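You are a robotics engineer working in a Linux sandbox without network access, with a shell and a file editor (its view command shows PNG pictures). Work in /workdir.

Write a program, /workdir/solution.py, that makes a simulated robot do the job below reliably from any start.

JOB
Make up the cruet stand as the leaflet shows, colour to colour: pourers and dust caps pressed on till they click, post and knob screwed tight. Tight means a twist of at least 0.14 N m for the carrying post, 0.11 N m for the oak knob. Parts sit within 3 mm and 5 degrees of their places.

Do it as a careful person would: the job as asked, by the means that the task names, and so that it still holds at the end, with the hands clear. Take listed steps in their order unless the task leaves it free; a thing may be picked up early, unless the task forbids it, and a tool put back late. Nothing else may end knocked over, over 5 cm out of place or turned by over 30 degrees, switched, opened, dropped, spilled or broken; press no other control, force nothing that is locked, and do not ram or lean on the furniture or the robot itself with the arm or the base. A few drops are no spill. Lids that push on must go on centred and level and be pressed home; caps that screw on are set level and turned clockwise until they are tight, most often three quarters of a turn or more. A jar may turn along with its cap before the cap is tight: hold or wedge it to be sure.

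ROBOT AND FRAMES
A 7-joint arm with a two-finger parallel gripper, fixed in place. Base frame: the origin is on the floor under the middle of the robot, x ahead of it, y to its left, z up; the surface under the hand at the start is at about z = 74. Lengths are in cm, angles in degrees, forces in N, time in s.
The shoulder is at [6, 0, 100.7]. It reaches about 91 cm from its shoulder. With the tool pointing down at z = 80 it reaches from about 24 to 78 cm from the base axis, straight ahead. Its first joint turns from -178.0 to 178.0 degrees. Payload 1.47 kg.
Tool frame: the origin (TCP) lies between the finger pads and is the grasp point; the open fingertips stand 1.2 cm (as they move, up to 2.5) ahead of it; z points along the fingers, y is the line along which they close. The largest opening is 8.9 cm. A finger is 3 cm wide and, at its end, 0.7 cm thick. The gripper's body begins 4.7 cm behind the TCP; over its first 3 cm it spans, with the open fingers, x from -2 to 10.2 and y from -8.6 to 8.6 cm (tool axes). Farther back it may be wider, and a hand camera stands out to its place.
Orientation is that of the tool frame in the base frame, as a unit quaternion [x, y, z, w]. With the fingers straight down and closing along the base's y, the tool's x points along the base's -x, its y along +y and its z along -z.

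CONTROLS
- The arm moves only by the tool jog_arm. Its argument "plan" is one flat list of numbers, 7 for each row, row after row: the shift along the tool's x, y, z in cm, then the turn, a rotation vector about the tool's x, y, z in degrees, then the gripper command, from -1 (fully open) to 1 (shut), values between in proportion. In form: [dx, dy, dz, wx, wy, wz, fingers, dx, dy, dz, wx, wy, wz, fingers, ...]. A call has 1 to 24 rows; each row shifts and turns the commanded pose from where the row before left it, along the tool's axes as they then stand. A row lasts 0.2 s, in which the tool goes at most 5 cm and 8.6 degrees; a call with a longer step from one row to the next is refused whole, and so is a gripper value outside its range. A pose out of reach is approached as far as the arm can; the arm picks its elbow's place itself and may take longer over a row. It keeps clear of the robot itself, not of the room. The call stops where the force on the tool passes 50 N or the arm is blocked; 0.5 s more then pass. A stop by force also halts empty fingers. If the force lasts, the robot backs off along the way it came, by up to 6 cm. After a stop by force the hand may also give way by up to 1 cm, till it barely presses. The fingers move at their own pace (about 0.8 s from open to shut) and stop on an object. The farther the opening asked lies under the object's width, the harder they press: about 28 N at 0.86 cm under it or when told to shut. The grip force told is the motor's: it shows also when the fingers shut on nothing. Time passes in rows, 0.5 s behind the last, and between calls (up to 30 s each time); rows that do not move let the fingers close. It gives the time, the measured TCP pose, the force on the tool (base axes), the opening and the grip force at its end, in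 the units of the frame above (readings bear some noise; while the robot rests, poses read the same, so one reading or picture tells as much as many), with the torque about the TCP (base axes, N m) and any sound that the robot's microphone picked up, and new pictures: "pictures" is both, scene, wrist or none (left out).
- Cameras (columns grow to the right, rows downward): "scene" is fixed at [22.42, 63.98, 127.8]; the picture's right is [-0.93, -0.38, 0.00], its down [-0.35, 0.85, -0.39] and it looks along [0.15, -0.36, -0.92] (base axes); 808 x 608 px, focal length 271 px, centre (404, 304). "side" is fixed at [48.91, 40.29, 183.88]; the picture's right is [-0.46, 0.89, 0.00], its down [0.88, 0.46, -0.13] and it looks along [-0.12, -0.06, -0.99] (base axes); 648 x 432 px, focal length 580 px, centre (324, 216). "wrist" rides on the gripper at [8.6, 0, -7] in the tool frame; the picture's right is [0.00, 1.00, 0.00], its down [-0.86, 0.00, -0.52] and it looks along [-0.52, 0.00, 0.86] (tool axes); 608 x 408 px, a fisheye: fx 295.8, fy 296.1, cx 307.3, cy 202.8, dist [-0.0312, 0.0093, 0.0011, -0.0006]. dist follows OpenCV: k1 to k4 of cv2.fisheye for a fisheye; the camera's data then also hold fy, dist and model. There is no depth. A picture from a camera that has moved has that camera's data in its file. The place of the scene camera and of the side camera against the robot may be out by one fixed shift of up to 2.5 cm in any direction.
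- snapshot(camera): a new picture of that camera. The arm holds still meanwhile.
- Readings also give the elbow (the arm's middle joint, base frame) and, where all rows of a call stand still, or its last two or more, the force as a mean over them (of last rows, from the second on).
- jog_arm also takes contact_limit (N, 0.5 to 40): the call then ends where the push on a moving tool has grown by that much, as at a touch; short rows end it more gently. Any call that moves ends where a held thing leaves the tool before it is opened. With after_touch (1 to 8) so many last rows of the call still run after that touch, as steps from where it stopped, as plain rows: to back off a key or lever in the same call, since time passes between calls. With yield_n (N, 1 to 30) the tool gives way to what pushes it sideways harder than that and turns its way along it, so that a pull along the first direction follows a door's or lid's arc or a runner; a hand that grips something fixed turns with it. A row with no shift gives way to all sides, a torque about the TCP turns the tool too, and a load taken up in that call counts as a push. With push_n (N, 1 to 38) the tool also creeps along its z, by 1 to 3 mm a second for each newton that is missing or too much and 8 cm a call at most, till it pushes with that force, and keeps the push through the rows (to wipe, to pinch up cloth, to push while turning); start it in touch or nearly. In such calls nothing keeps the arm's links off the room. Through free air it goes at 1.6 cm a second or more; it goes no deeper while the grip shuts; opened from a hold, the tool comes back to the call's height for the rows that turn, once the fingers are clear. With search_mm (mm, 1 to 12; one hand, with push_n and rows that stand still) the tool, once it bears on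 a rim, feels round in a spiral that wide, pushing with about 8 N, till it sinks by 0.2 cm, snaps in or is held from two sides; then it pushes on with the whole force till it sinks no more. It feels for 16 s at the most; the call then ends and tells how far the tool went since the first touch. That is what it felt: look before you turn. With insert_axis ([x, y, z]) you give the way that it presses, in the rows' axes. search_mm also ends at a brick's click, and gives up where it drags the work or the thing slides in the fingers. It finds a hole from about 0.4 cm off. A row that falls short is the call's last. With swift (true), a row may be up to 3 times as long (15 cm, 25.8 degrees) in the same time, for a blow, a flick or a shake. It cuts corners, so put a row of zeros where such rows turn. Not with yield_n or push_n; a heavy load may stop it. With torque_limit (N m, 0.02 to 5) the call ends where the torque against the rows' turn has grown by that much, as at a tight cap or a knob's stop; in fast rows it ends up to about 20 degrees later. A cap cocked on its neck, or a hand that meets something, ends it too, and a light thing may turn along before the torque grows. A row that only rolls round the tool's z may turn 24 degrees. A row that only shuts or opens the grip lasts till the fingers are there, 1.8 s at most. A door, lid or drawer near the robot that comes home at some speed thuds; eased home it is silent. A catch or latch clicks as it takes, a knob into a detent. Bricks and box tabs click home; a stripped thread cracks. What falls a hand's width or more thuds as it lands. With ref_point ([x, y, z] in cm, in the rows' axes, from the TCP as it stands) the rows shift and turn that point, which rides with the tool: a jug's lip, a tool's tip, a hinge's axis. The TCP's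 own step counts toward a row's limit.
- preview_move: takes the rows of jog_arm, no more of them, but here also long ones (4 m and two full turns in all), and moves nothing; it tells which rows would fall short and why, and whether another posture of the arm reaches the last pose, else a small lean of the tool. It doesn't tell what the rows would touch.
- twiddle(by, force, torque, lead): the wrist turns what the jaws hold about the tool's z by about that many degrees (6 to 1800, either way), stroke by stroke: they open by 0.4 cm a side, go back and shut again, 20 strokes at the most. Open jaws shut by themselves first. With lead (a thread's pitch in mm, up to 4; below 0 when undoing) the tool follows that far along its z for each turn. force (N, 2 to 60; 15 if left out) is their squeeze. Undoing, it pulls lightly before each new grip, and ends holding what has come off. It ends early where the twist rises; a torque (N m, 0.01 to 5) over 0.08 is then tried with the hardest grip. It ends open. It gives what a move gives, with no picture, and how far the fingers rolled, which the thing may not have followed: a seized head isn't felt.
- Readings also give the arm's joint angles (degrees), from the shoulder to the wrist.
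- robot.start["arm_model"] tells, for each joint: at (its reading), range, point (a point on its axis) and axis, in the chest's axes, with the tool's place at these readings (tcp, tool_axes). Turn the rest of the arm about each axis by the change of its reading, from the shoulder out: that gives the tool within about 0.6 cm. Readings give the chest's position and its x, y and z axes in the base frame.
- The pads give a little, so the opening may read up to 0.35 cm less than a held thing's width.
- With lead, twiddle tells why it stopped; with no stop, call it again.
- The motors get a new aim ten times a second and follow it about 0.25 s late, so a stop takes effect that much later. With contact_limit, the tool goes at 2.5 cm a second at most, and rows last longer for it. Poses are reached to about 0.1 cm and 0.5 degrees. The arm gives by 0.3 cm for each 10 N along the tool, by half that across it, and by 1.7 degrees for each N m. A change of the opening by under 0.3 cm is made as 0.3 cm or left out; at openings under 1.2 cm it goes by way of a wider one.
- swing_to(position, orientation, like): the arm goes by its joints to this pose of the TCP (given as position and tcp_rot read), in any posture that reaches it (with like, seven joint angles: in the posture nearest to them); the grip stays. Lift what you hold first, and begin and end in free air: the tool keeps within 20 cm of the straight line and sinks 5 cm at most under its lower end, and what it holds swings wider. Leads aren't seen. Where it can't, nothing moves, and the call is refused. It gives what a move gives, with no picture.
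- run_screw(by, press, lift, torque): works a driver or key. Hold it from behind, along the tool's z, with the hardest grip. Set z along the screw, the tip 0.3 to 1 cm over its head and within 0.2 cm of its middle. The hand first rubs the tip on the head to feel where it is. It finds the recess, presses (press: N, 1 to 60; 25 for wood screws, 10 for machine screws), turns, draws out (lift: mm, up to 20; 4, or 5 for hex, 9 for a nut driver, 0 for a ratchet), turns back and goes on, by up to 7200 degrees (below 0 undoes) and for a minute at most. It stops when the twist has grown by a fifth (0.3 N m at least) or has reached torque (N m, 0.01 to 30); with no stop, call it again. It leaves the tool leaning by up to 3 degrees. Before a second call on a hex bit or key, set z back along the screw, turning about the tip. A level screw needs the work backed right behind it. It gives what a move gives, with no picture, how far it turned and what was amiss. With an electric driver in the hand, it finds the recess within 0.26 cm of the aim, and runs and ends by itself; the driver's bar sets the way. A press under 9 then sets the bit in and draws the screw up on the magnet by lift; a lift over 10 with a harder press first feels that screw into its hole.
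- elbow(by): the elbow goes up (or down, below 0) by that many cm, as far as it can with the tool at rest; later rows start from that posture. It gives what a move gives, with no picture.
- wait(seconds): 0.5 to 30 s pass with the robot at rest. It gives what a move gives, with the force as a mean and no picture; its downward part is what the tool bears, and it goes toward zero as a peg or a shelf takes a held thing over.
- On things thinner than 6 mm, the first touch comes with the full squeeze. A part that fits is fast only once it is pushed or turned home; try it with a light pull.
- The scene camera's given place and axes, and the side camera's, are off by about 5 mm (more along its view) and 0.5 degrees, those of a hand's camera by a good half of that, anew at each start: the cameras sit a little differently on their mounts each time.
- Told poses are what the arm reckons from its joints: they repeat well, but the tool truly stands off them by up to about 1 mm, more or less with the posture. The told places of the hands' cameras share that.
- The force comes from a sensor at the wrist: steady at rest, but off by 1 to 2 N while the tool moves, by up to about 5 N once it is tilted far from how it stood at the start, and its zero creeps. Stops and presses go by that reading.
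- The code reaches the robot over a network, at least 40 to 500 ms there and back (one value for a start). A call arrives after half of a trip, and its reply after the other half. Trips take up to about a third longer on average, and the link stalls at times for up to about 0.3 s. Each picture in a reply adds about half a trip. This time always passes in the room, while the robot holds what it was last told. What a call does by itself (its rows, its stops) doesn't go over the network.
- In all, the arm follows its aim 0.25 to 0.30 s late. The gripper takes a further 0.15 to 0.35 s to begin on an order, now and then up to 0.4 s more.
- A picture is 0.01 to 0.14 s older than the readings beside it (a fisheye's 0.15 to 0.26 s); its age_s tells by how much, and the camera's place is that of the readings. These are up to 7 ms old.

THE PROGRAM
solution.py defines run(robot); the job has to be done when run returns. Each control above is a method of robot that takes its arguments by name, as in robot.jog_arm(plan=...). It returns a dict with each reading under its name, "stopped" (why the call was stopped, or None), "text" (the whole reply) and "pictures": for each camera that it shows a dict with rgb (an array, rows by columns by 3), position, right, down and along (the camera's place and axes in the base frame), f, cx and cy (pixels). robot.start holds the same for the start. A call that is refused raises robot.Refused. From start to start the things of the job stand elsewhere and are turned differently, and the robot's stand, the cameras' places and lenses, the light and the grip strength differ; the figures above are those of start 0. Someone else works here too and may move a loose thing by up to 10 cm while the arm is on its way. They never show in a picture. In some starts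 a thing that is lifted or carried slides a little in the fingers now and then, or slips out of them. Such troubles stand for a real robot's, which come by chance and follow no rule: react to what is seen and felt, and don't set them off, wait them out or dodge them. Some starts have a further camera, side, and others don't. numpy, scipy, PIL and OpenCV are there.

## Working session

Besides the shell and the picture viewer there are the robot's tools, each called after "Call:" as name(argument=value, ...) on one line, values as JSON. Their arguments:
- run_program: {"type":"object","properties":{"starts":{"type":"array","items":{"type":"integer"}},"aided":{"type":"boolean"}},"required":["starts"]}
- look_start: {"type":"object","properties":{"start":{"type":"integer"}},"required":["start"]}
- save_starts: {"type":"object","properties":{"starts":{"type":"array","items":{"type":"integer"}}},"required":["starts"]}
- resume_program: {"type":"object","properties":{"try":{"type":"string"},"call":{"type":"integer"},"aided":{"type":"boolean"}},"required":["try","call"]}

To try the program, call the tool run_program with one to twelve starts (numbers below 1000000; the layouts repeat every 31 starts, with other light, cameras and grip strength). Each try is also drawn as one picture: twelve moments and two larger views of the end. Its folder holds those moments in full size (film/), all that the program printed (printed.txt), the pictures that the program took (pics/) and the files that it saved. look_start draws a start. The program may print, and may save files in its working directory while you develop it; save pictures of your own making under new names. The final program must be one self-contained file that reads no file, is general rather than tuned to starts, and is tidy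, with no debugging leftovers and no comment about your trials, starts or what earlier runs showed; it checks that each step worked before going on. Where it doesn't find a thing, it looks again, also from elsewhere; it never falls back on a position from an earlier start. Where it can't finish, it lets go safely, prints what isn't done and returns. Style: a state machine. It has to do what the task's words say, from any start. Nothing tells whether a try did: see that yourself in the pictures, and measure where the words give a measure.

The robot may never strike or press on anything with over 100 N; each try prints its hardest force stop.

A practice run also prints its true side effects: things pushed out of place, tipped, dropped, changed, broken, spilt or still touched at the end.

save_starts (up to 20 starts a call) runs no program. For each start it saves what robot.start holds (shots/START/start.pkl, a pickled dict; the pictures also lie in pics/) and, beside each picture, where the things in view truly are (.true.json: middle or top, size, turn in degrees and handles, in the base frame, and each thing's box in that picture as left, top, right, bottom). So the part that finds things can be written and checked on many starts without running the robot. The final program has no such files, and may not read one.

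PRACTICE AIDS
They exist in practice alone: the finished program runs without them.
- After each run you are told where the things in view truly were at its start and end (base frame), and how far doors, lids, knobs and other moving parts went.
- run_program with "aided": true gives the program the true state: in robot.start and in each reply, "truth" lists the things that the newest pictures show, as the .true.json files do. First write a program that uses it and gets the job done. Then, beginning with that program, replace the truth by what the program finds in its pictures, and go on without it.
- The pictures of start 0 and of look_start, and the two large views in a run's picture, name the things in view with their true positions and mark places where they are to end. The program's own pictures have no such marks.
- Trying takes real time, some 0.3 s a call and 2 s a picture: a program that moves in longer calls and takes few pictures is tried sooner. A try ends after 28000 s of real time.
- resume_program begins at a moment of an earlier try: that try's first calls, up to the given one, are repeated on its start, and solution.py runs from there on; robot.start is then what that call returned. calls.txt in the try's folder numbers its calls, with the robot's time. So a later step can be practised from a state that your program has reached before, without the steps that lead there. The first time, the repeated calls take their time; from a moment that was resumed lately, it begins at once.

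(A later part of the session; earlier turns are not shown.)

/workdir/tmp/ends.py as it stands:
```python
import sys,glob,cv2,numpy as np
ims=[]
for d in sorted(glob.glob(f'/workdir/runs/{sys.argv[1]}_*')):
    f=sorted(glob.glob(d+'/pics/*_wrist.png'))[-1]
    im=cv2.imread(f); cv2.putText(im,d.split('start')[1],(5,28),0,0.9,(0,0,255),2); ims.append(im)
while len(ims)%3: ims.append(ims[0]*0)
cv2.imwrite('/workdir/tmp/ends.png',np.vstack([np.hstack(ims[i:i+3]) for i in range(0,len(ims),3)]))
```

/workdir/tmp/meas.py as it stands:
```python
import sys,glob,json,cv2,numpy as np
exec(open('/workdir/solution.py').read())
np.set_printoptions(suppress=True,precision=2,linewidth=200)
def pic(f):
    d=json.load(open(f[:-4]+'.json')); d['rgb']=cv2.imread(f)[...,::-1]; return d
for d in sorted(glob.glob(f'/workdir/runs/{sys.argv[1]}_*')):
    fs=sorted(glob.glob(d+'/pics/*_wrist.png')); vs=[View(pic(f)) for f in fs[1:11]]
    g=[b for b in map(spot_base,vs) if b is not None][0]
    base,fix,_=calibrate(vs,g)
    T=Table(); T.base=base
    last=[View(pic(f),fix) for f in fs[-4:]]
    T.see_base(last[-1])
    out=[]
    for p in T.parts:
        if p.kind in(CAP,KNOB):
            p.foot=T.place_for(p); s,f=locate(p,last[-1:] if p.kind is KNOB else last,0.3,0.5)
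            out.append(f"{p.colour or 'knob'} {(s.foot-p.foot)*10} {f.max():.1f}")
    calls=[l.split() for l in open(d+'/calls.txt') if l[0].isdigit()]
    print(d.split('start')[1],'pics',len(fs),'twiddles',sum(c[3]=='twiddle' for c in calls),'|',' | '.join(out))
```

View /workdir/tmp/ends.png

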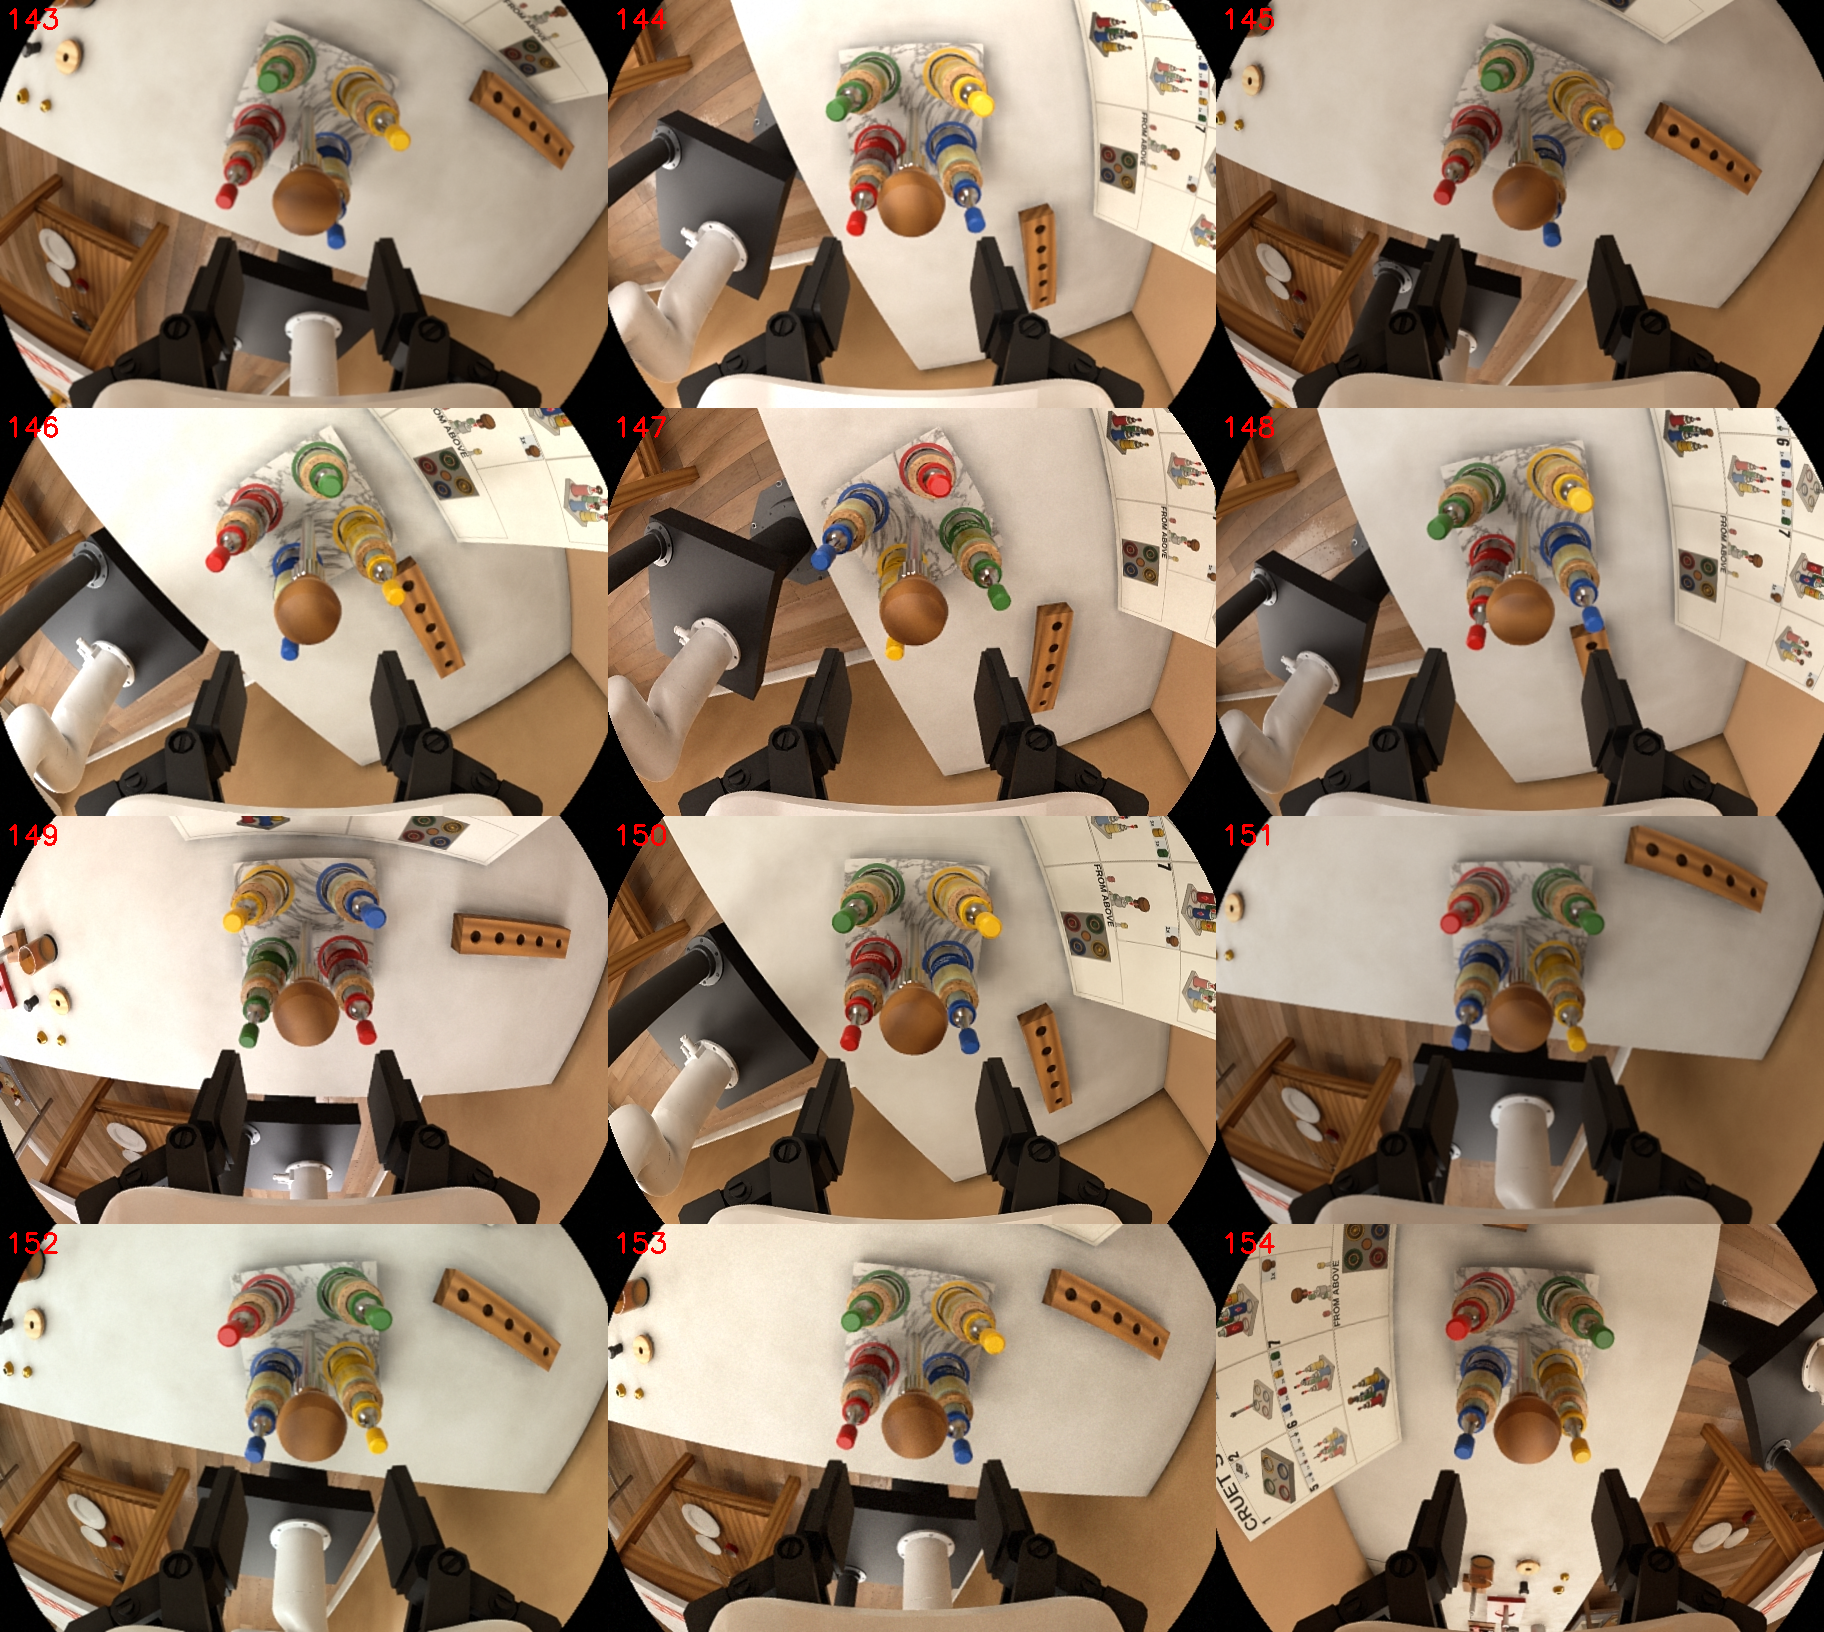

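View /workdir/tmp/extra.png

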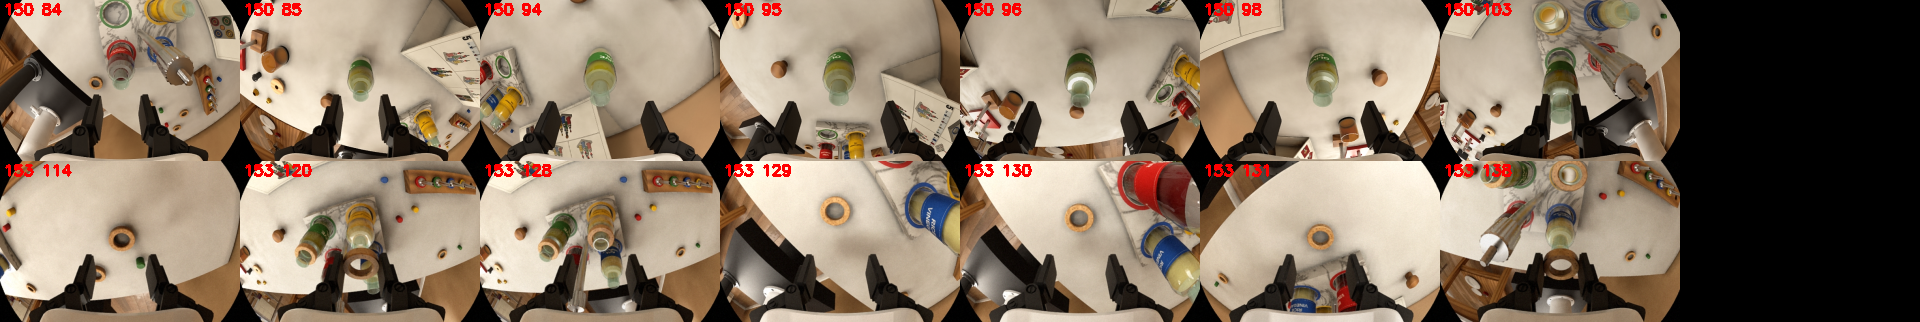

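```bash
cd /workdir && sed -n 80,106p runs/059_start150/calls.txt | cut -c1-260; echo ------; sed -n 112,140p runs/059_start153/calls.txt | cut -c1-260
```

```text
80 304.1 s jog_arm
81 307.5 s jog_arm
82 308.9 s jog_arm
83 309.9 s jog_arm
84 314.2 s jog_arm
85 315.8 s jog_arm
86 316.8 s jog_arm
87 321.8 s jog_arm
88 323.0 s jog_arm
89 324.8 s jog_arm
90 328.5 s jog_arm
91 330.6 s swing_to
92 333.9 s jog_arm
93 337.5 s jog_arm
94 339.4 s jog_arm
95 340.4 s jog_arm
96 345.4 s jog_arm
97 347.0 s jog_arm
98 348.0 s jog_arm
99 353.4 s jog_arm
100 354.6 s jog_arm
101 356.4 s jog_arm
102 360.4 s jog_arm
103 364.0 s jog_arm
104 365.7 s jog_arm
105 366.7 s jog_arm
106 370.8 s jog_arm
------
112 444.1 s jog_arm
113 445.6 s jog_arm
114 451.1 s jog_arm
115 453.1 s jog_arm
116 455.4 s jog_arm
117 459.1 s jog_arm
118 463.4 s jog_arm
119 465.9 s jog_arm
120 467.5 s jog_arm
121 472.9 s jog_arm
122 475.1 s jog_arm
123 476.6 s jog_arm
124 478.1 s jog_arm
125 479.6 s jog_arm
126 485.5 s jog_arm
127 487.1 s jog_arm
128 489.2 s jog_arm
129 494.0 s jog_arm
130 499.0 s jog_arm
131 501.6 s jog_arm
132 503.3 s jog_arm
133 508.1 s jog_arm
134 510.4 s jog_arm
135 515.6 s jog_arm
136 517.4 s jog_arm
137 519.0 s jog_arm
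138 520.7 s jog_arm
139 522.3 s jog_arm
140 524.0 s jog_arm
```

Call:
run_program(starts=[155,156,157,158,159,160,161])

```text
start 155: the program ran to its end; ended at 1060 s after 332 calls; force stops 0; side effects: none; picture: runs/060_start155/film.png
truly, at the start (base frame, cm): marble cruet base middle [35.4, 41.6, 76.1], turned 26.0 degrees; olive oil cruet middle [7.8, 58.4, 80.9], turned -162.0 degrees; cork drip collar middle [56.7, -3.1, 74.5], turned -57.0 degrees; sunflower oil cruet middle [22.3, 29.5, 80.9], turned -19.0 degrees; cork drip collar middle [55.0, 6.1, 74.5], turned -150.0 degrees; wine vinegar cruet middle [24.2, 64.4, 80.9], turned 113.0 degrees; cork drip collar middle [47.5, 8.2, 74.5], turned -54.0 degrees; rice vinegar cruet middle [12.5, 50.5, 80.9], turned 54.0 degrees; cork drip collar middle [49.1, 18.5, 74.5], turned -105.0 degrees; carrying post middle [70.6, 17.8, 84.7], turned -135.0 degrees; green pourer middle [60.5, 27.9, 79.0], turned -45.0 degrees; green dust cap middle [38.8, 25.7, 74.9], turned 132.0 degrees; yellow pourer middle [66.8, 21.6, 79.0], turned -45.0 degrees; yellow dust cap middle [39.9, 13.2, 74.9], turned 151.0 degrees; red pourer middle [57.3, 31.1, 79.0], turned -45.0 degrees; red dust cap middle [80.5, 16.0, 74.9], turned 84.0 degrees
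truly, at the end (base frame, cm): marble cruet base middle [35.4, 41.6, 76.1], turned 26.0 degrees; olive oil cruet middle [29.3, 43.9, 82.1], turned -128.0 degrees; cork drip collar middle [29.3, 43.9, 86.9], turned 9.0 degrees; sunflower oil cruet middle [37.7, 47.8, 82.1], turned -23.0 degrees; cork drip collar middle [37.7, 47.9, 86.9], turned -40.0 degrees; wine vinegar cruet middle [33.2, 35.4, 82.1], turned 71.0 degrees; cork drip collar middle [33.2, 35.4, 86.9], turned -47.0 degrees; rice vinegar cruet middle [41.7, 39.4, 82.1], turned -18.0 degrees; cork drip collar middle [41.7, 39.5, 86.9], turned -122.0 degrees; carrying post middle [35.4, 41.6, 87.0], turned -23.0 degrees; green pourer middle [29.3, 43.9, 90.8], turned -66.0 degrees; green dust cap middle [29.3, 43.9, 93.9], turned 136.0 degrees; yellow pourer middle [37.7, 47.8, 90.8], turned 32.0 degrees; yellow dust cap middle [37.7, 47.8, 93.9], turned -177.0 degrees; red pourer middle [33.2, 35.4, 90.8], turned 14.0 degrees; red dust cap middle [33.2, 35.4, 93.9], turned 123.0 degrees

start 156: the program ran to its end; ended at 950 s after 327 calls; force stops 0; side effects: none; picture: runs/060_start156/film.png
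truly, at the start (base frame, cm): marble cruet base middle [6.2, 57.8, 76.1], turned 87.0 degrees; olive oil cruet middle [-16.9, 52.8, 80.9], turned 179.0 degrees; cork drip collar middle [49.3, 33.6, 74.5], turned 36.0 degrees; sunflower oil cruet middle [-7.6, 38.6, 80.9], turned 157.0 degrees; cork drip collar middle [27.1, 48.6, 74.5], turned -180.0 degrees; wine vinegar cruet middle [0.5, 40.4, 80.9], turned -19.0 degrees; cork drip collar middle [36.9, 29.1, 74.5], turned -13.0 degrees; rice vinegar cruet middle [24.2, 41.9, 80.9], turned 161.0 degrees; cork drip collar middle [41.8, 49.6, 74.5], turned 171.0 degrees; carrying post middle [46.6, 58.4, 84.7], turned -90.0 degrees; green pourer middle [32.3, 58.3, 79.0], turned 0.0 degrees; green dust cap middle [21.4, 62.3, 74.9], turned -20.0 degrees; yellow pourer middle [41.3, 58.3, 79.0], turned 0.0 degrees; yellow dust cap middle [39.3, 71.1, 74.9], turned -95.0 degrees; red pourer middle [27.8, 58.2, 79.0], turned 0.0 degrees; red dust cap middle [54.5, 59.0, 74.9], turned 165.0 degrees
truly, at the end (base frame, cm): marble cruet base middle [6.2, 57.9, 76.1], turned 87.0 degrees; olive oil cruet middle [1.4, 53.3, 82.1], turned 150.0 degrees; cork drip collar middle [1.3, 53.4, 86.9], turned 83.0 degrees; sunflower oil cruet middle [1.7, 62.9, 82.1], turned 141.0 degrees; cork drip collar middle [11.0, 62.3, 86.9], turned -151.0 degrees; wine vinegar cruet middle [10.7, 52.9, 82.1], turned -32.0 degrees; cork drip collar middle [1.7, 62.9, 86.9], turned 37.0 degrees; rice vinegar cruet middle [11.0, 62.3, 82.1], turned 174.0 degrees; cork drip collar middle [10.7, 53.0, 86.9], turned -148.0 degrees; carrying post middle [6.2, 57.9, 87.0], turned -55.0 degrees; green pourer middle [1.4, 53.3, 90.8],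 turned 42.0 degrees; green dust cap middle [1.4, 53.3, 93.9], turned -71.0 degrees; yellow pourer middle [1.7, 62.9, 90.8], turned 35.0 degrees; yellow dust cap middle [1.7, 62.9, 93.9], turned -65.0 degrees; red pourer middle [10.7, 52.9, 90.8], turned 17.0 degrees; red dust cap middle [10.7, 52.9, 93.9], turned -129.0 degrees

start 157: the program ran to its end; ended at 956 s after 279 calls; force stops 0; side effects: none; picture: runs/060_start157/film.png
truly, at the start (base frame, cm): marble cruet base middle [12.3, 57.7, 76.1], turned -2.0 degrees; olive oil cruet middle [-16.2, 43.9, 80.9], turned -164.0 degrees; cork drip collar middle [36.2, 71.2, 74.5], turned 93.0 degrees; sunflower oil cruet middle [-5.1, 41.1, 80.9], turned 86.0 degrees; cork drip collar middle [33.3, 42.3, 74.5], turned -130.0 degrees; wine vinegar cruet middle [-10.9, 57.4, 80.9], turned 149.0 degrees; cork drip collar middle [43.7, 46.2, 74.5], turned 81.0 degrees; rice vinegar cruet middle [-3.6, 52.4, 80.9], turned 90.0 degrees; cork drip collar middle [41.5, 54.0, 74.5], turned 20.0 degrees; carrying post middle [45.3, 62.6, 84.7], turned -88.0 degrees; green pourer middle [31.0, 62.2, 79.0], turned 2.0 degrees; green dust cap middle [22.7, 43.6, 74.9], turned 111.0 degrees; yellow pourer middle [40.0, 62.5, 79.0], turned 2.0 degrees; yellow dust cap middle [32.3, 35.9, 74.9], turned 164.0 degrees; red pourer middle [26.5, 62.1, 79.0], turned 2.0 degrees; red dust cap middle [53.2, 60.4, 74.9], turned 119.0 degrees
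truly, at the end (base frame, cm): marble cruet base middle [12.3, 57.7, 76.1], turned -2.0 degrees; olive oil cruet middle [7.7, 62.6, 82.1], turned 168.0 degrees; cork drip collar middle [7.3, 53.3, 86.9], turned 114.0 degrees; sunflower oil cruet middle [17.2, 62.3, 82.1], turned 55.0 degrees; cork drip collar middle [16.7, 52.9, 86.9], turned -109.0 degrees; wine vinegar cruet middle [7.4, 53.2, 82.1], turned 122.0 degrees; cork drip collar middle [7.8, 62.5, 86.9], turned 124.0 degrees; rice vinegar cruet middle [16.7, 52.8, 82.1], turned 68.0 degrees; cork drip collar middle [17.3, 62.4, 86.9], turned 24.0 degrees; carrying post middle [12.3, 57.7, 87.0], turned -74.0 degrees; green pourer middle [7.7, 62.6, 90.8], turned 72.0 degrees; green dust cap middle [7.7, 62.6, 93.9], turned 131.0 degrees; yellow pourer middle [17.2, 62.3, 90.8], turned 11.0 degrees; yellow dust cap middle [17.2, 62.3, 93.9], turned -171.0 degrees; red pourer middle [7.4, 53.2, 90.8], turned 46.0 degrees; red dust cap middle [7.4, 53.2, 93.9], turned 166.0 degrees

start 158: the program ran to its end; ended at 974 s after 275 calls; force stops 0; side effects: none; picture: runs/060_start158/film.png
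truly, at the start (base frame, cm): marble cruet base middle [48.0, 9.6, 76.1], turned 4.0 degrees; olive oil cruet middle [60.5, 34.2, 80.9], turned -12.0 degrees; cork drip collar middle [39.0, -35.0, 74.5], turned -92.0 degrees; sunflower oil cruet middle [42.0, 42.8, 80.9], turned -164.0 degrees; cork drip collar middle [64.1, 2.3, 74.5], turned 21.0 degrees; wine vinegar cruet middle [33.5, 22.8, 80.9], turned 140.0 degrees; cork drip collar middle [47.8, -5.0, 74.5], turned -75.0 degrees; rice vinegar cruet middle [28.9, 35.6, 80.9], turned 175.0 degrees; cork drip collar middle [31.9, -26.0, 74.5], turned -179.0 degrees; carrying post middle [57.5, -27.3, 84.7], turned 180.0 degrees; green pourer middle [57.5, -13.0, 79.0], turned -90.0 degrees; green dust cap middle [39.5, -8.9, 74.9], turned -5.0 degrees; yellow pourer middle [57.5, -22.0, 79.0], turned -90.0 degrees; yellow dust cap middle [69.9, -14.4, 74.9], turned -22.0 degrees; red pourer middle [57.5, -8.5, 79.0], turned -90.0 degrees; red dust cap middle [35.4, 5.1, 74.9], turned -8.0 degrees
truly, at the end (base frame, cm): marble cruet base middle [48.0, 9.6, 76.1], turned 4.0 degrees; olive oil cruet middle [43.1, 13.9, 82.1], turned -43.0 degrees; cork drip collar middle [43.1, 13.9, 86.9], turned -45.0 degrees; sunflower oil cruet middle [52.4, 14.7, 82.1], turned 163.0 degrees; cork drip collar middle [43.7, 4.5, 86.9], turned -14.0 degrees; wine vinegar cruet middle [43.7, 4.5, 82.1], turned 112.0 degrees; cork drip collar middle [53.0, 5.2, 86.9], turned -31.0 degrees; rice vinegar cruet middle [53.1, 5.2, 82.1], turned 104.0 degrees; cork drip collar middle [52.3, 14.6, 86.9], turned -117.0 degrees; carrying post middle [48.0, 9.6, 87.0], turned -146.0 degrees; green pourer middle [43.1, 13.9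, 90.8], turned -85.0 degrees; green dust cap middle [43.1, 13.9, 93.9], turned 11.0 degrees; yellow pourer middle [52.4, 14.7, 90.8], turned -10.0 degrees; yellow dust cap middle [52.4, 14.7, 93.9], turned 97.0 degrees; red pourer middle [43.7, 4.5, 90.8], turned -14.0 degrees; red dust cap middle [43.7, 4.5, 93.9], turned -61.0 degrees

start 159: the program ran to its end; ended at 871 s after 293 calls; force stops 0; side effects: none; picture: runs/060_start159/film.png
truly, at the start (base frame, cm): marble cruet base middle [34.8, 40.7, 76.1], turned -134.0 degrees; olive oil cruet middle [8.2, 55.4, 80.9], turned 37.0 degrees; cork drip collar middle [36.9, 23.2, 74.5], turned -52.0 degrees; sunflower oil cruet middle [12.7, 42.2, 80.9], turned 54.0 degrees; cork drip collar middle [43.7, 9.1, 74.5], turned -57.0 degrees; wine vinegar cruet middle [23.5, 59.4, 80.9], turned 101.0 degrees; cork drip collar middle [53.4, 6.8, 74.5], turned 55.0 degrees; rice vinegar cruet middle [18.6, 48.3, 80.9], turned 158.0 degrees; cork drip collar middle [58.3, 23.1, 74.5], turned -141.0 degrees; carrying post middle [70.6, 25.9, 84.7], turned -126.0 degrees; green pourer middle [59.0, 34.3, 79.0], turned -36.0 degrees; green dust cap middle [44.1, 24.0, 74.9], turned 96.0 degrees; yellow pourer middle [66.3, 29.0, 79.0], turned -36.0 degrees; yellow dust cap middle [78.3, 23.3, 74.9], turned -145.0 degrees; red pourer middle [55.3, 36.9, 79.0], turned -36.0 degrees; red dust cap middle [21.3, 31.6, 74.9], turned 11.0 degrees
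truly, at the end (base frame, cm): marble cruet base middle [34.8, 40.7, 76.1], turned -134.0 degrees; olive oil cruet middle [41.4, 40.8, 82.1], turned -22.0 degrees; cork drip collar middle [28.1, 40.6, 86.9], turned 24.0 degrees; sunflower oil cruet middle [34.9, 34.0, 82.1], turned 23.0 degrees; cork drip collar middle [34.9, 34.0, 86.9], turned -11.0 degrees; wine vinegar cruet middle [34.7, 47.4, 82.1], turned 86.0 degrees; cork drip collar middle [41.4, 40.8, 86.9], turned 76.0 degrees; rice vinegar cruet middle [28.1, 40.7, 82.1], turned 124.0 degrees; cork drip collar middle [34.7, 47.4, 86.9], turned -76.0 degrees; carrying post middle [34.8, 40.7, 87.0], turned -93.0 degrees; green pourer middle [41.4, 40.8, 90.8], turned 0.0 degrees; green dust cap middle [41.4, 40.8, 93.9], turned 104.0 degrees; yellow pourer middle [34.9, 34.0, 90.8], turned 27.0 degrees; yellow dust cap middle [34.9, 34.0, 93.9], turned -113.0 degrees; red pourer middle [34.7, 47.4, 90.8], turned -14.0 degrees; red dust cap middle [34.7, 47.4, 93.9], turned 5.0 degrees

start 160: the program ran to its end; ended at 896 s after 278 calls; force stops 0; side effects: none; picture: runs/060_start160/film.png
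truly, at the start (base frame, cm): marble cruet base middle [1.8, 49.6, 76.1], turned -171.0 degrees; olive oil cruet middle [-16.9, 55.7, 80.9], turned -25.0 degrees; cork drip collar middle [19.7, 37.8, 74.5], turned 94.0 degrees; sunflower oil cruet middle [-5.1, 33.0, 80.9], turned 6.0 degrees; cork drip collar middle [12.9, 31.0, 74.5], turned 143.0 degrees; wine vinegar cruet middle [-26.0, 48.7, 80.9], turned -152.0 degrees; cork drip collar middle [41.8, 35.1, 74.5], turned -155.0 degrees; rice vinegar cruet middle [3.1, 29.8, 80.9], turned -85.0 degrees; cork drip collar middle [54.4, 49.7, 74.5], turned 96.0 degrees; carrying post middle [35.9, 46.1, 84.7], turned -113.0 degrees; green pourer middle [22.8, 51.8, 79.0], turned -23.0 degrees; green dust cap middle [32.8, 61.1, 74.9], turned -143.0 degrees; yellow pourer middle [31.1, 48.2, 79.0], turned -23.0 degrees; yellow dust cap middle [34.3, 32.1, 74.9], turned -135.0 degrees; red pourer middle [18.7, 53.6, 79.0], turned -23.0 degrees; red dust cap middle [42.7, 42.5, 74.9], turned -179.0 degrees
truly, at the end (base frame, cm): marble cruet base middle [1.8, 49.6, 76.1], turned -171.0 degrees; olive oil cruet middle [7.2, 45.7, 82.1], turned -49.0 degrees; cork drip collar middle [5.8, 55.1, 86.9], turned 104.0 degrees; sunflower oil cruet middle [-2.0, 44.2, 82.1], turned -13.0 degrees; cork drip collar middle [-3.6, 53.3, 86.9], turned 166.0 degrees; wine vinegar cruet middle [5.7, 55.0, 82.1], turned 165.0 degrees; cork drip collar middle [-2.0, 44.1, 86.9], turned -109.0 degrees; rice vinegar cruet middle [-3.6, 53.4, 82.1], turned -80.0 degrees; cork drip collar middle [7.3, 45.7, 86.9], turned 152.0 degrees; carrying post middle [1.8, 49.6, 87.0], turned -75.0 degrees; green pourer middle [7.2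, 45.7, 90.8], turned -7.0 degrees; green dust cap middle [7.2, 45.7, 93.9], turned -121.0 degrees; yellow pourer middle [-2.0, 44.2, 90.8], turned 14.0 degrees; yellow dust cap middle [-2.0, 44.2, 93.9], turned -84.0 degrees; red pourer middle [5.7, 55.0, 90.8], turned -59.0 degrees; red dust cap middle [5.7, 55.0, 93.9], turned -88.0 degrees

start 161: the program ran to its end; ended at 934 s after 285 calls; force stops 0; side effects: none; picture: runs/060_start161/film.png
truly, at the start (base frame, cm): marble cruet base middle [4.0, 44.7, 76.1], turned -81.0 degrees; olive oil cruet middle [-35.2, 55.5, 80.9], turned -106.0 degrees; cork drip collar middle [26.1, 29.6, 74.5], turned -179.0 degrees; sunflower oil cruet middle [-14.9, 59.6, 80.9], turned -13.0 degrees; cork drip collar middle [33.2, 36.4, 74.5], turned -112.0 degrees; wine vinegar cruet middle [-11.1, 41.8, 80.9], turned 51.0 degrees; cork drip collar middle [52.6, 57.6, 74.5], turned 126.0 degrees; rice vinegar cruet middle [-15.5, 29.2, 80.9], turned 47.0 degrees; cork drip collar middle [42.6, 43.7, 74.5], turned -122.0 degrees; carrying post middle [44.6, 56.6, 84.7], turned -92.0 degrees; green pourer middle [30.3, 57.1, 79.0], turned -2.0 degrees; green dust cap middle [50.0, 32.8, 74.9], turned 84.0 degrees; yellow pourer middle [39.3, 56.8, 79.0], turned -2.0 degrees; yellow dust cap middle [3.3, 31.8, 74.9], turned -62.0 degrees; red pourer middle [25.8, 57.3, 79.0], turned -2.0 degrees; red dust cap middle [22.2, 34.0, 74.9], turned 92.0 degrees
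truly, at the end (base frame, cm): marble cruet base middle [4.0, 44.7, 76.1], turned -81.0 degrees; olive oil cruet middle [8.0, 50.0, 82.1], turned -164.0 degrees; cork drip collar middle [-1.4, 48.5, 86.9], turned -135.0 degrees; sunflower oil cruet middle [9.2, 40.7, 82.1], turned -36.0 degrees; cork drip collar middle [0.1, 39.3, 86.9], turned -76.0 degrees; wine vinegar cruet middle [-1.4, 48.5, 82.1], turned 39.0 degrees; cork drip collar middle [8.0, 50.0, 86.9], turned 173.0 degrees; rice vinegar cruet middle [0.1, 39.2, 82.1], turned -90.0 degrees; cork drip collar middle [9.2, 40.7, 86.9], turned -90.0 degrees; carrying post middle [4.0, 44.7, 87.0], turned -65.0 degrees; green pourer middle [8.0, 50.0, 90.8], turned 49.0 degrees; green dust cap middle [8.0, 50.0, 93.9], turned 136.0 degrees; yellow pourer middle [9.2, 40.7, 90.8], turned 24.0 degrees; yellow dust cap middle [9.2, 40.7, 93.9], turned -71.0 degrees; red pourer middle [-1.4, 48.5, 90.8], turned 26.0 degrees; red dust cap middle [-1.4, 48.5, 93.9], turned 125.0 degrees
```

```bash
cd /workdir && for d in runs/060_*; do echo "$d: printed=[$(cat $d/printed.txt)] pics=$(ls $d/pics/*.png | wc -l)"; done; python tmp/ends.py 060; ./p tmp/meas.py 060; python tmp/extra.py 060; cat tmp/extra.py
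```

```text
runs/060_start155: printed=[] pics=88
runs/060_start156: printed=[] pics=73
runs/060_start157: printed=[] pics=67
runs/060_start158: printed=[] pics=67
runs/060_start159: printed=[] pics=67
runs/060_start160: printed=[] pics=67
runs/060_start161: printed=[] pics=67
155 pics 86 twiddles 5 | blue [-0.09  1.56  1.35] 1.0 | red [-0.58  1.04  1.12] 0.9 | yellow [-0.44  0.18  1.25] 0.7 | green [0.57 0.83 1.44] 1.0 | knob [-0.21  0.83 -1.  ] 0.7
156 pics 71 twiddles 5 | blue [-0.1   0.11  2.01] 1.0 | red [ 0.54 -0.85  2.02] 0.9 | yellow [0.38 1.08 1.8 ] 1.0 | green [ 1.29 -0.8   1.78] 0.9 | knob [1.46 0.04 0.94] 0.8
157 pics 65 twiddles 5 | blue [-0.67 -0.18  0.15] 1.0 | red [-0.28 -1.    1.12] 1.0 | yellow [0.32 0.79 0.86] 0.9 | green [-0.21 -0.77  1.21] 1.0 | knob [ 0.89 -0.68  0.16] 0.8
158 pics 65 twiddles 5 | blue [ 0.9  -0.37  0.43] 1.0 | red [-0.17 -0.24 -0.04] 1.0 | yellow [0.67 0.91 0.34] 1.0 | green [0.7  0.39 0.19] 1.0 | knob [ 0.77  0.15 -0.69] 0.8
159 pics 65 twiddles 5 | blue [-0.05  0.53  1.38] 1.0 | red [-0.27  0.96  1.03] 1.0 | yellow [ 0.48 -0.34  0.94] 0.9 | green [-0.51  0.07  0.98] 0.8 | knob [ 0.85  0.5  -0.35] 0.9
160 pics 65 twiddles 5 | blue [-0.65 -0.4   0.73] 0.9 | red [0.38 0.47 0.38] 1.0 | yellow [-0.41  0.05  1.67] 0.9 | green [ 0.01 -0.04  0.74] 0.9 | knob [-0.71  0.23 -0.35] 0.8
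161 pics 65 twiddles 5 | blue [ 0.84 -0.19  1.42] 0.9 | red [ 0.28 -0.37  0.56] 0.8 | yellow [-0.92  0.2   0.73] 1.0 | green [1.37 0.2  0.52] 0.8 | knob [0.11 0.98 0.35] 0.8
5
import sys,glob,cv2,numpy as np
rows=[]
for d in sorted(glob.glob(f'/workdir/runs/{sys.argv[1]}_*')):
    fs=sorted(glob.glob(d+'/pics/*_wrist.png'))
    if len(fs)<=65: continue
    fs=fs[11:]; ns=[int(f[-13:-10]) for f in fs]
    runs=[];cur=[0]
    for i in range(1,len(ns)):
        if ns[i]-ns[i-1]<=2: cur.append(i)
        else: runs.append(cur); cur=[i]
    runs.append(cur)
    for r in runs:
        if len(r)>=3:
            idx=[i for i in range(r[0]-2,r[-1]+2) if 0<=i<len(fs)]
            if len(idx)>8: idx=idx[:6]+idx[-2:]
            ims=[]
            for i in idx:
                im=cv2.resize(cv2.imread(fs[i]),(240,161),interpolation=cv2.INTER_AREA); cv2.putText(im,f"{d[-3:]} {ns[i]}",(3,14),0,0.5,(0,0,255),2); ims.append(im)
            while len(ims)<8: ims.append(ims[0]*0)
            rows.append(np.hstack(ims))
cv2.imwrite('/workdir/tmp/extra.png',np.vstack(rows)); print(len(rows))
```

View /workdir/tmp/ends.png

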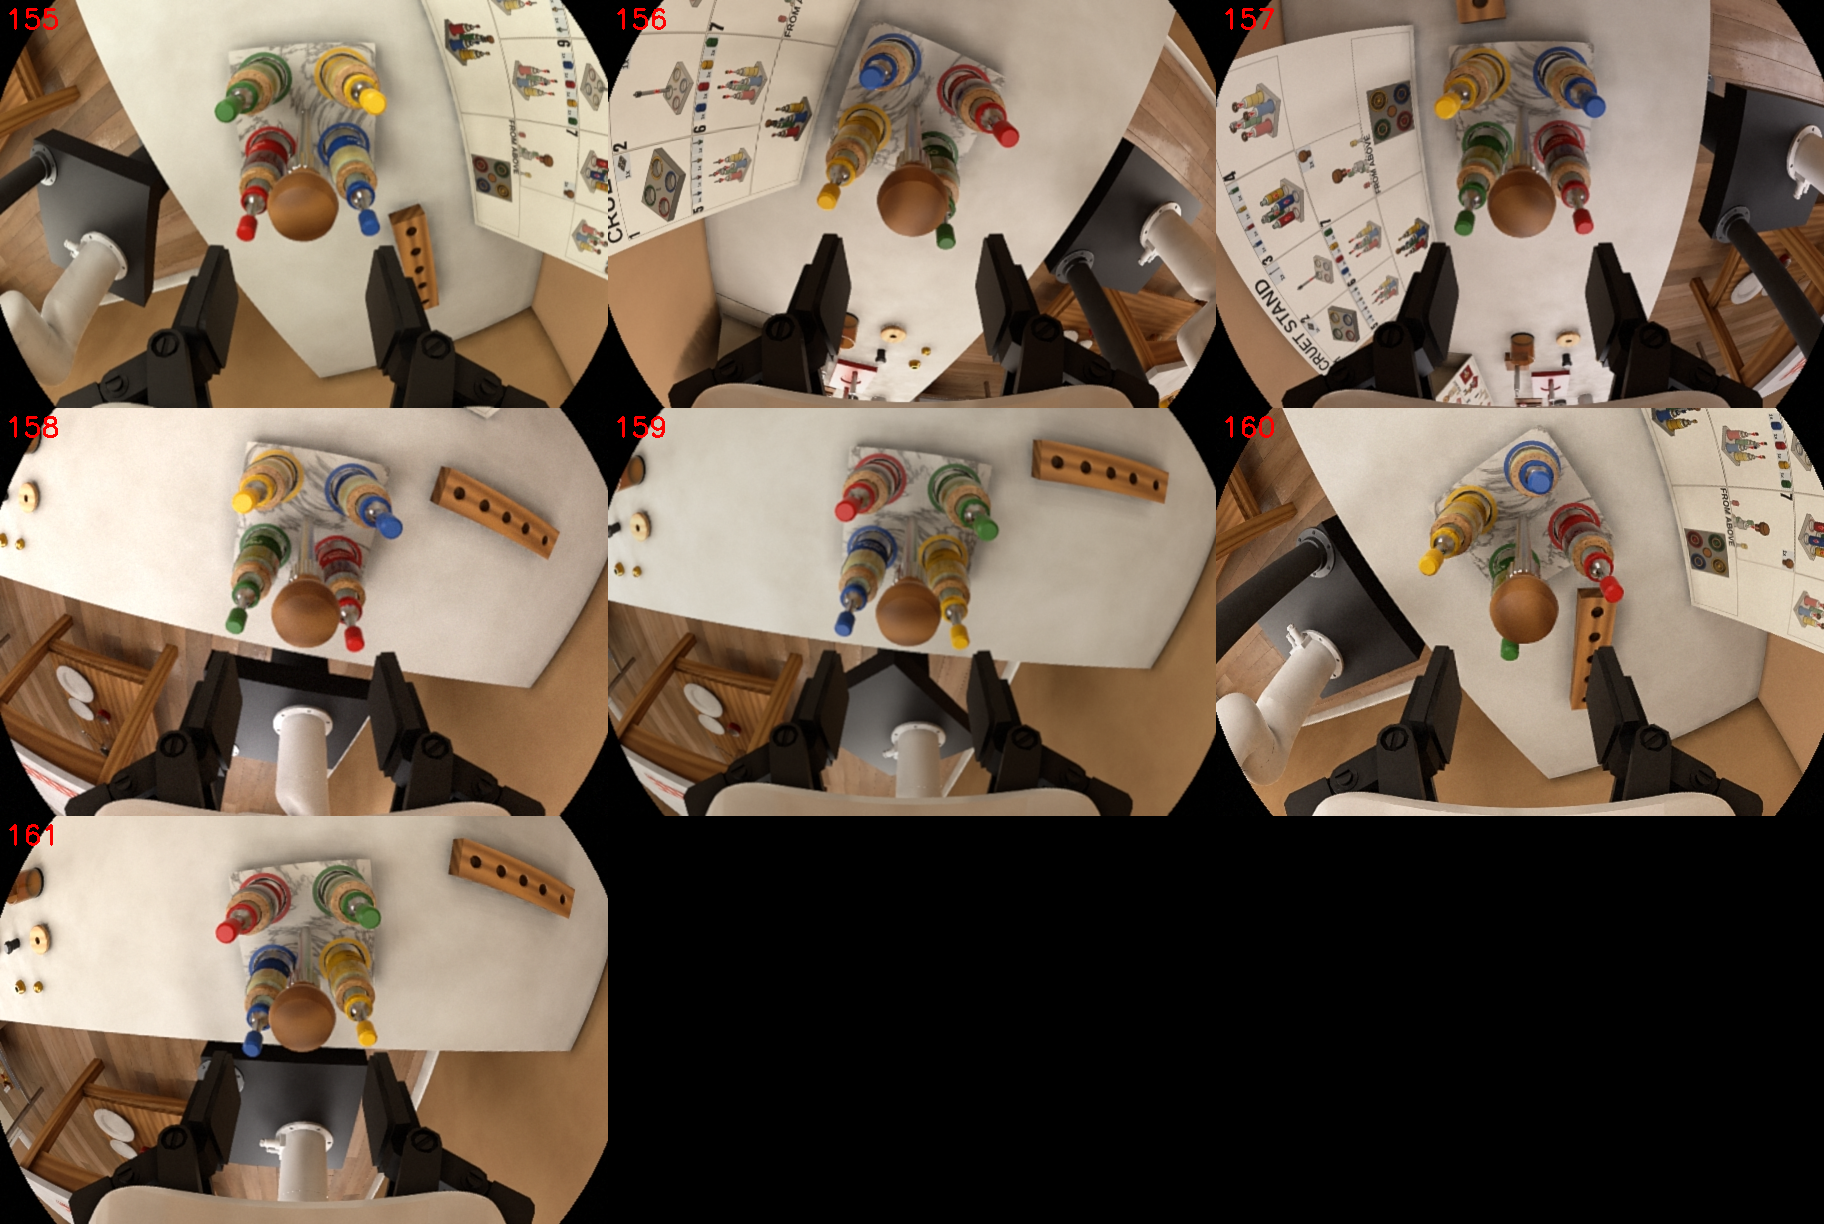

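View /workdir/tmp/extra.png

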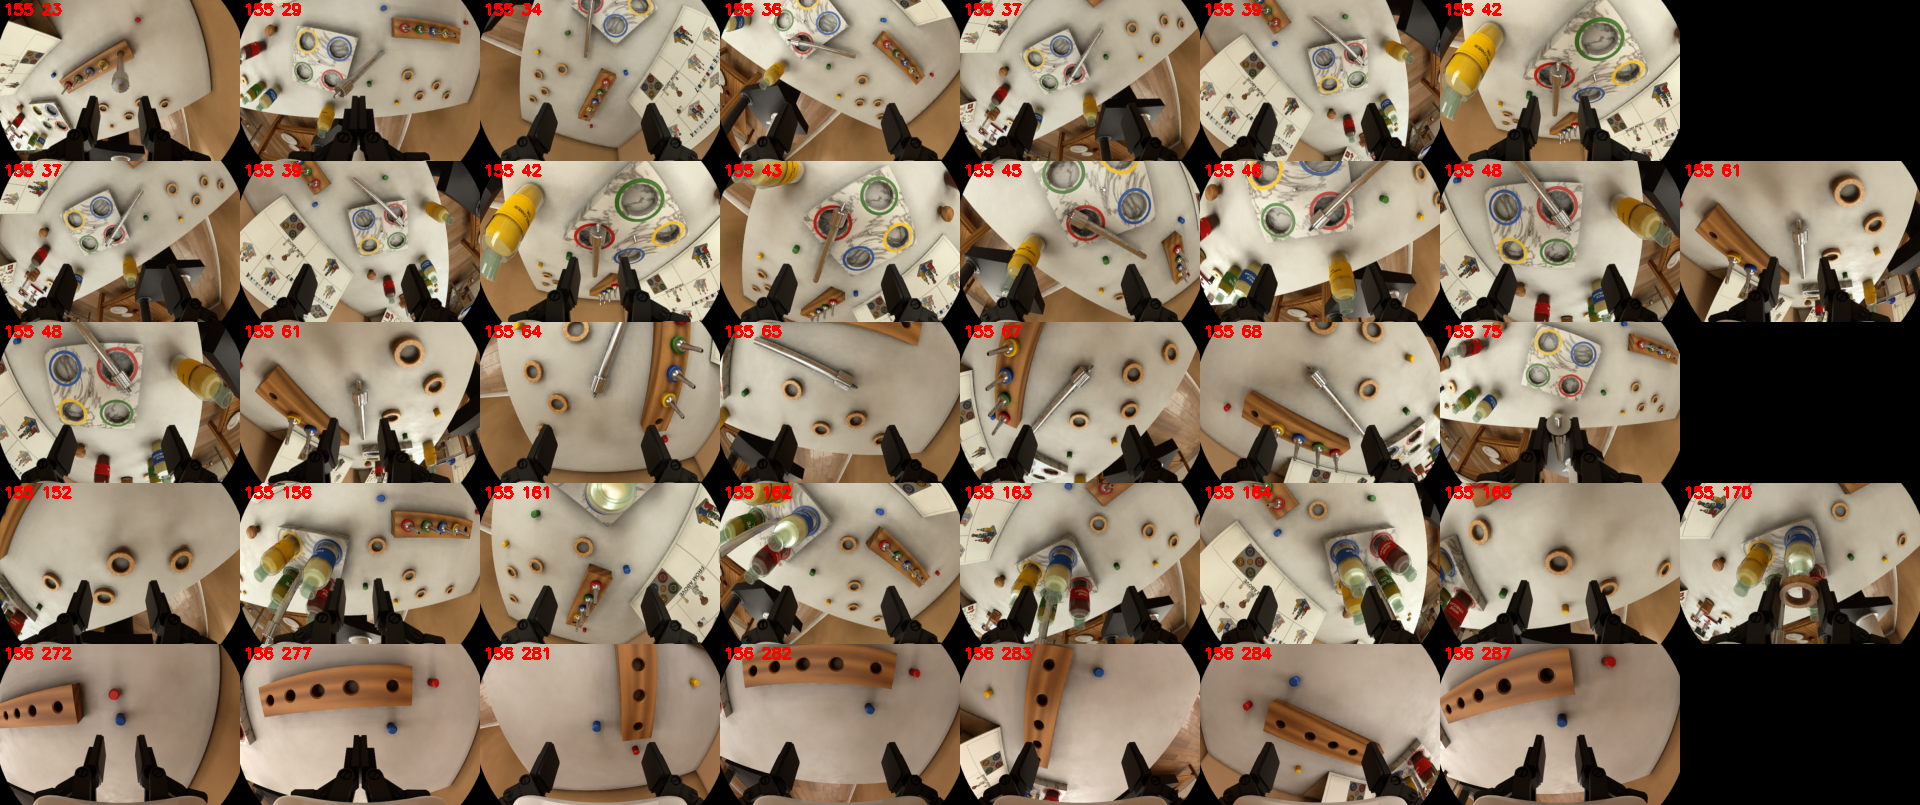

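```bash
cd /workdir && python - <<'E'
import glob,collections
for d in ['runs/059_start150','runs/059_start153','runs/060_start160','runs/060_start156']:
    L=[l.split() for l in open(d+'/calls.txt') if l[0].isdigit()]
    print(d,len(L),collections.Counter(l[3] for l in L), 'end',L[-1][1])
    ns=[int(f[-13:-10]) for f in sorted(glob.glob(d+'/pics/*_wrist.png'))]
    print('  pics',ns)
E
python - <<'E'
import glob,cv2,numpy as np
d='/workdir/runs/059_start150'
fs=sorted(glob.glob(d+'/pics/*_wrist.png'))[10:]
ims=[]
for f in fs:
    im=cv2.resize(cv2.imread(f),(240,161),interpolation=cv2.INTER_AREA); cv2.putText(im,f[-13:-10],(3,14),0,0.5,(0,0,255),2); ims.append(im)
while len(ims)%8: ims.append(ims[0]*0)
cv2.imwrite('/workdir/tmp/s150.png',np.vstack([np.hstack(ims[i:i+8]) for i in range(0,len(ims),8)]))
E
md5sum solution.py; grep -nE "open\(|pickle|truth|imwrite|np\.save|np\.load" solution.py | head
```

```text
runs/059_start150 378 Counter({'jog_arm': 366, 'swing_to': 7, 'twiddle': 5}) end 1026.5
  pics [0, 5, 6, 7, 9, 10, 11, 15, 16, 17, 19, 23, 28, 43, 46, 51, 57, 58, 63, 72, 73, 78, 84, 85, 94, 95, 96, 98, 103, 109, 112, 117, 123, 124, 128, 133, 134, 140, 144, 148, 153, 158, 159, 163, 180, 181, 187, 198, 199, 204, 220, 221, 225, 242, 243, 248, 260, 261, 267, 277, 278, 285, 297, 300, 306, 319, 322, 327, 417]
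runs/059_start153 275 Counter({'jog_arm': 268, 'twiddle': 5, 'swing_to': 2}) end 1027.5
  pics [0, 6, 8, 9, 11, 12, 14, 17, 18, 20, 21, 26, 32, 45, 46, 53, 62, 63, 68, 74, 75, 80, 88, 89, 93, 98, 99, 105, 113, 114, 120, 128, 129, 130, 131, 138, 144, 145, 149, 157, 158, 163, 177, 178, 182, 196, 197, 202, 213, 214, 220, 235, 236, 241, 252, 253, 258, 267, 268, 272, 285, 286, 290, 299, 300, 304, 315]
runs/060_start160 278 Counter({'jog_arm': 265, 'swing_to': 8, 'twiddle': 5}) end 896.1
  pics [0, 6, 8, 9, 10, 12, 13, 16, 17, 18, 20, 24, 29, 42, 45, 50, 59, 62, 67, 75, 78, 83, 88, 90, 94, 102, 106, 110, 115, 116, 120, 126, 127, 132, 136, 137, 143, 148, 149, 153, 167, 168, 173, 187, 188, 193, 205, 206, 210, 222, 223, 227, 238, 241, 245, 259, 260, 264, 278, 279, 283, 295, 298, 302, 314]
runs/060_start156 327 Counter({'jog_arm': 314, 'swing_to': 8, 'twiddle': 5}) end 950.0
  pics [0, 6, 8, 9, 10, 12, 13, 16, 17, 18, 20, 24, 30, 45, 48, 54, 60, 63, 68, 76, 77, 81, 89, 93, 98, 103, 106, 111, 119, 120, 125, 132, 133, 138, 142, 144, 150, 158, 159, 166, 182, 183, 187, 204, 205, 210, 227, 228, 234, 249, 250, 257, 271, 272, 277, 281, 282, 283, 284, 287, 292, 305, 306, 312, 325, 326, 330, 342, 345, 349, 365]
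1486669c7a527531f367301e976550bb  solution.py
```

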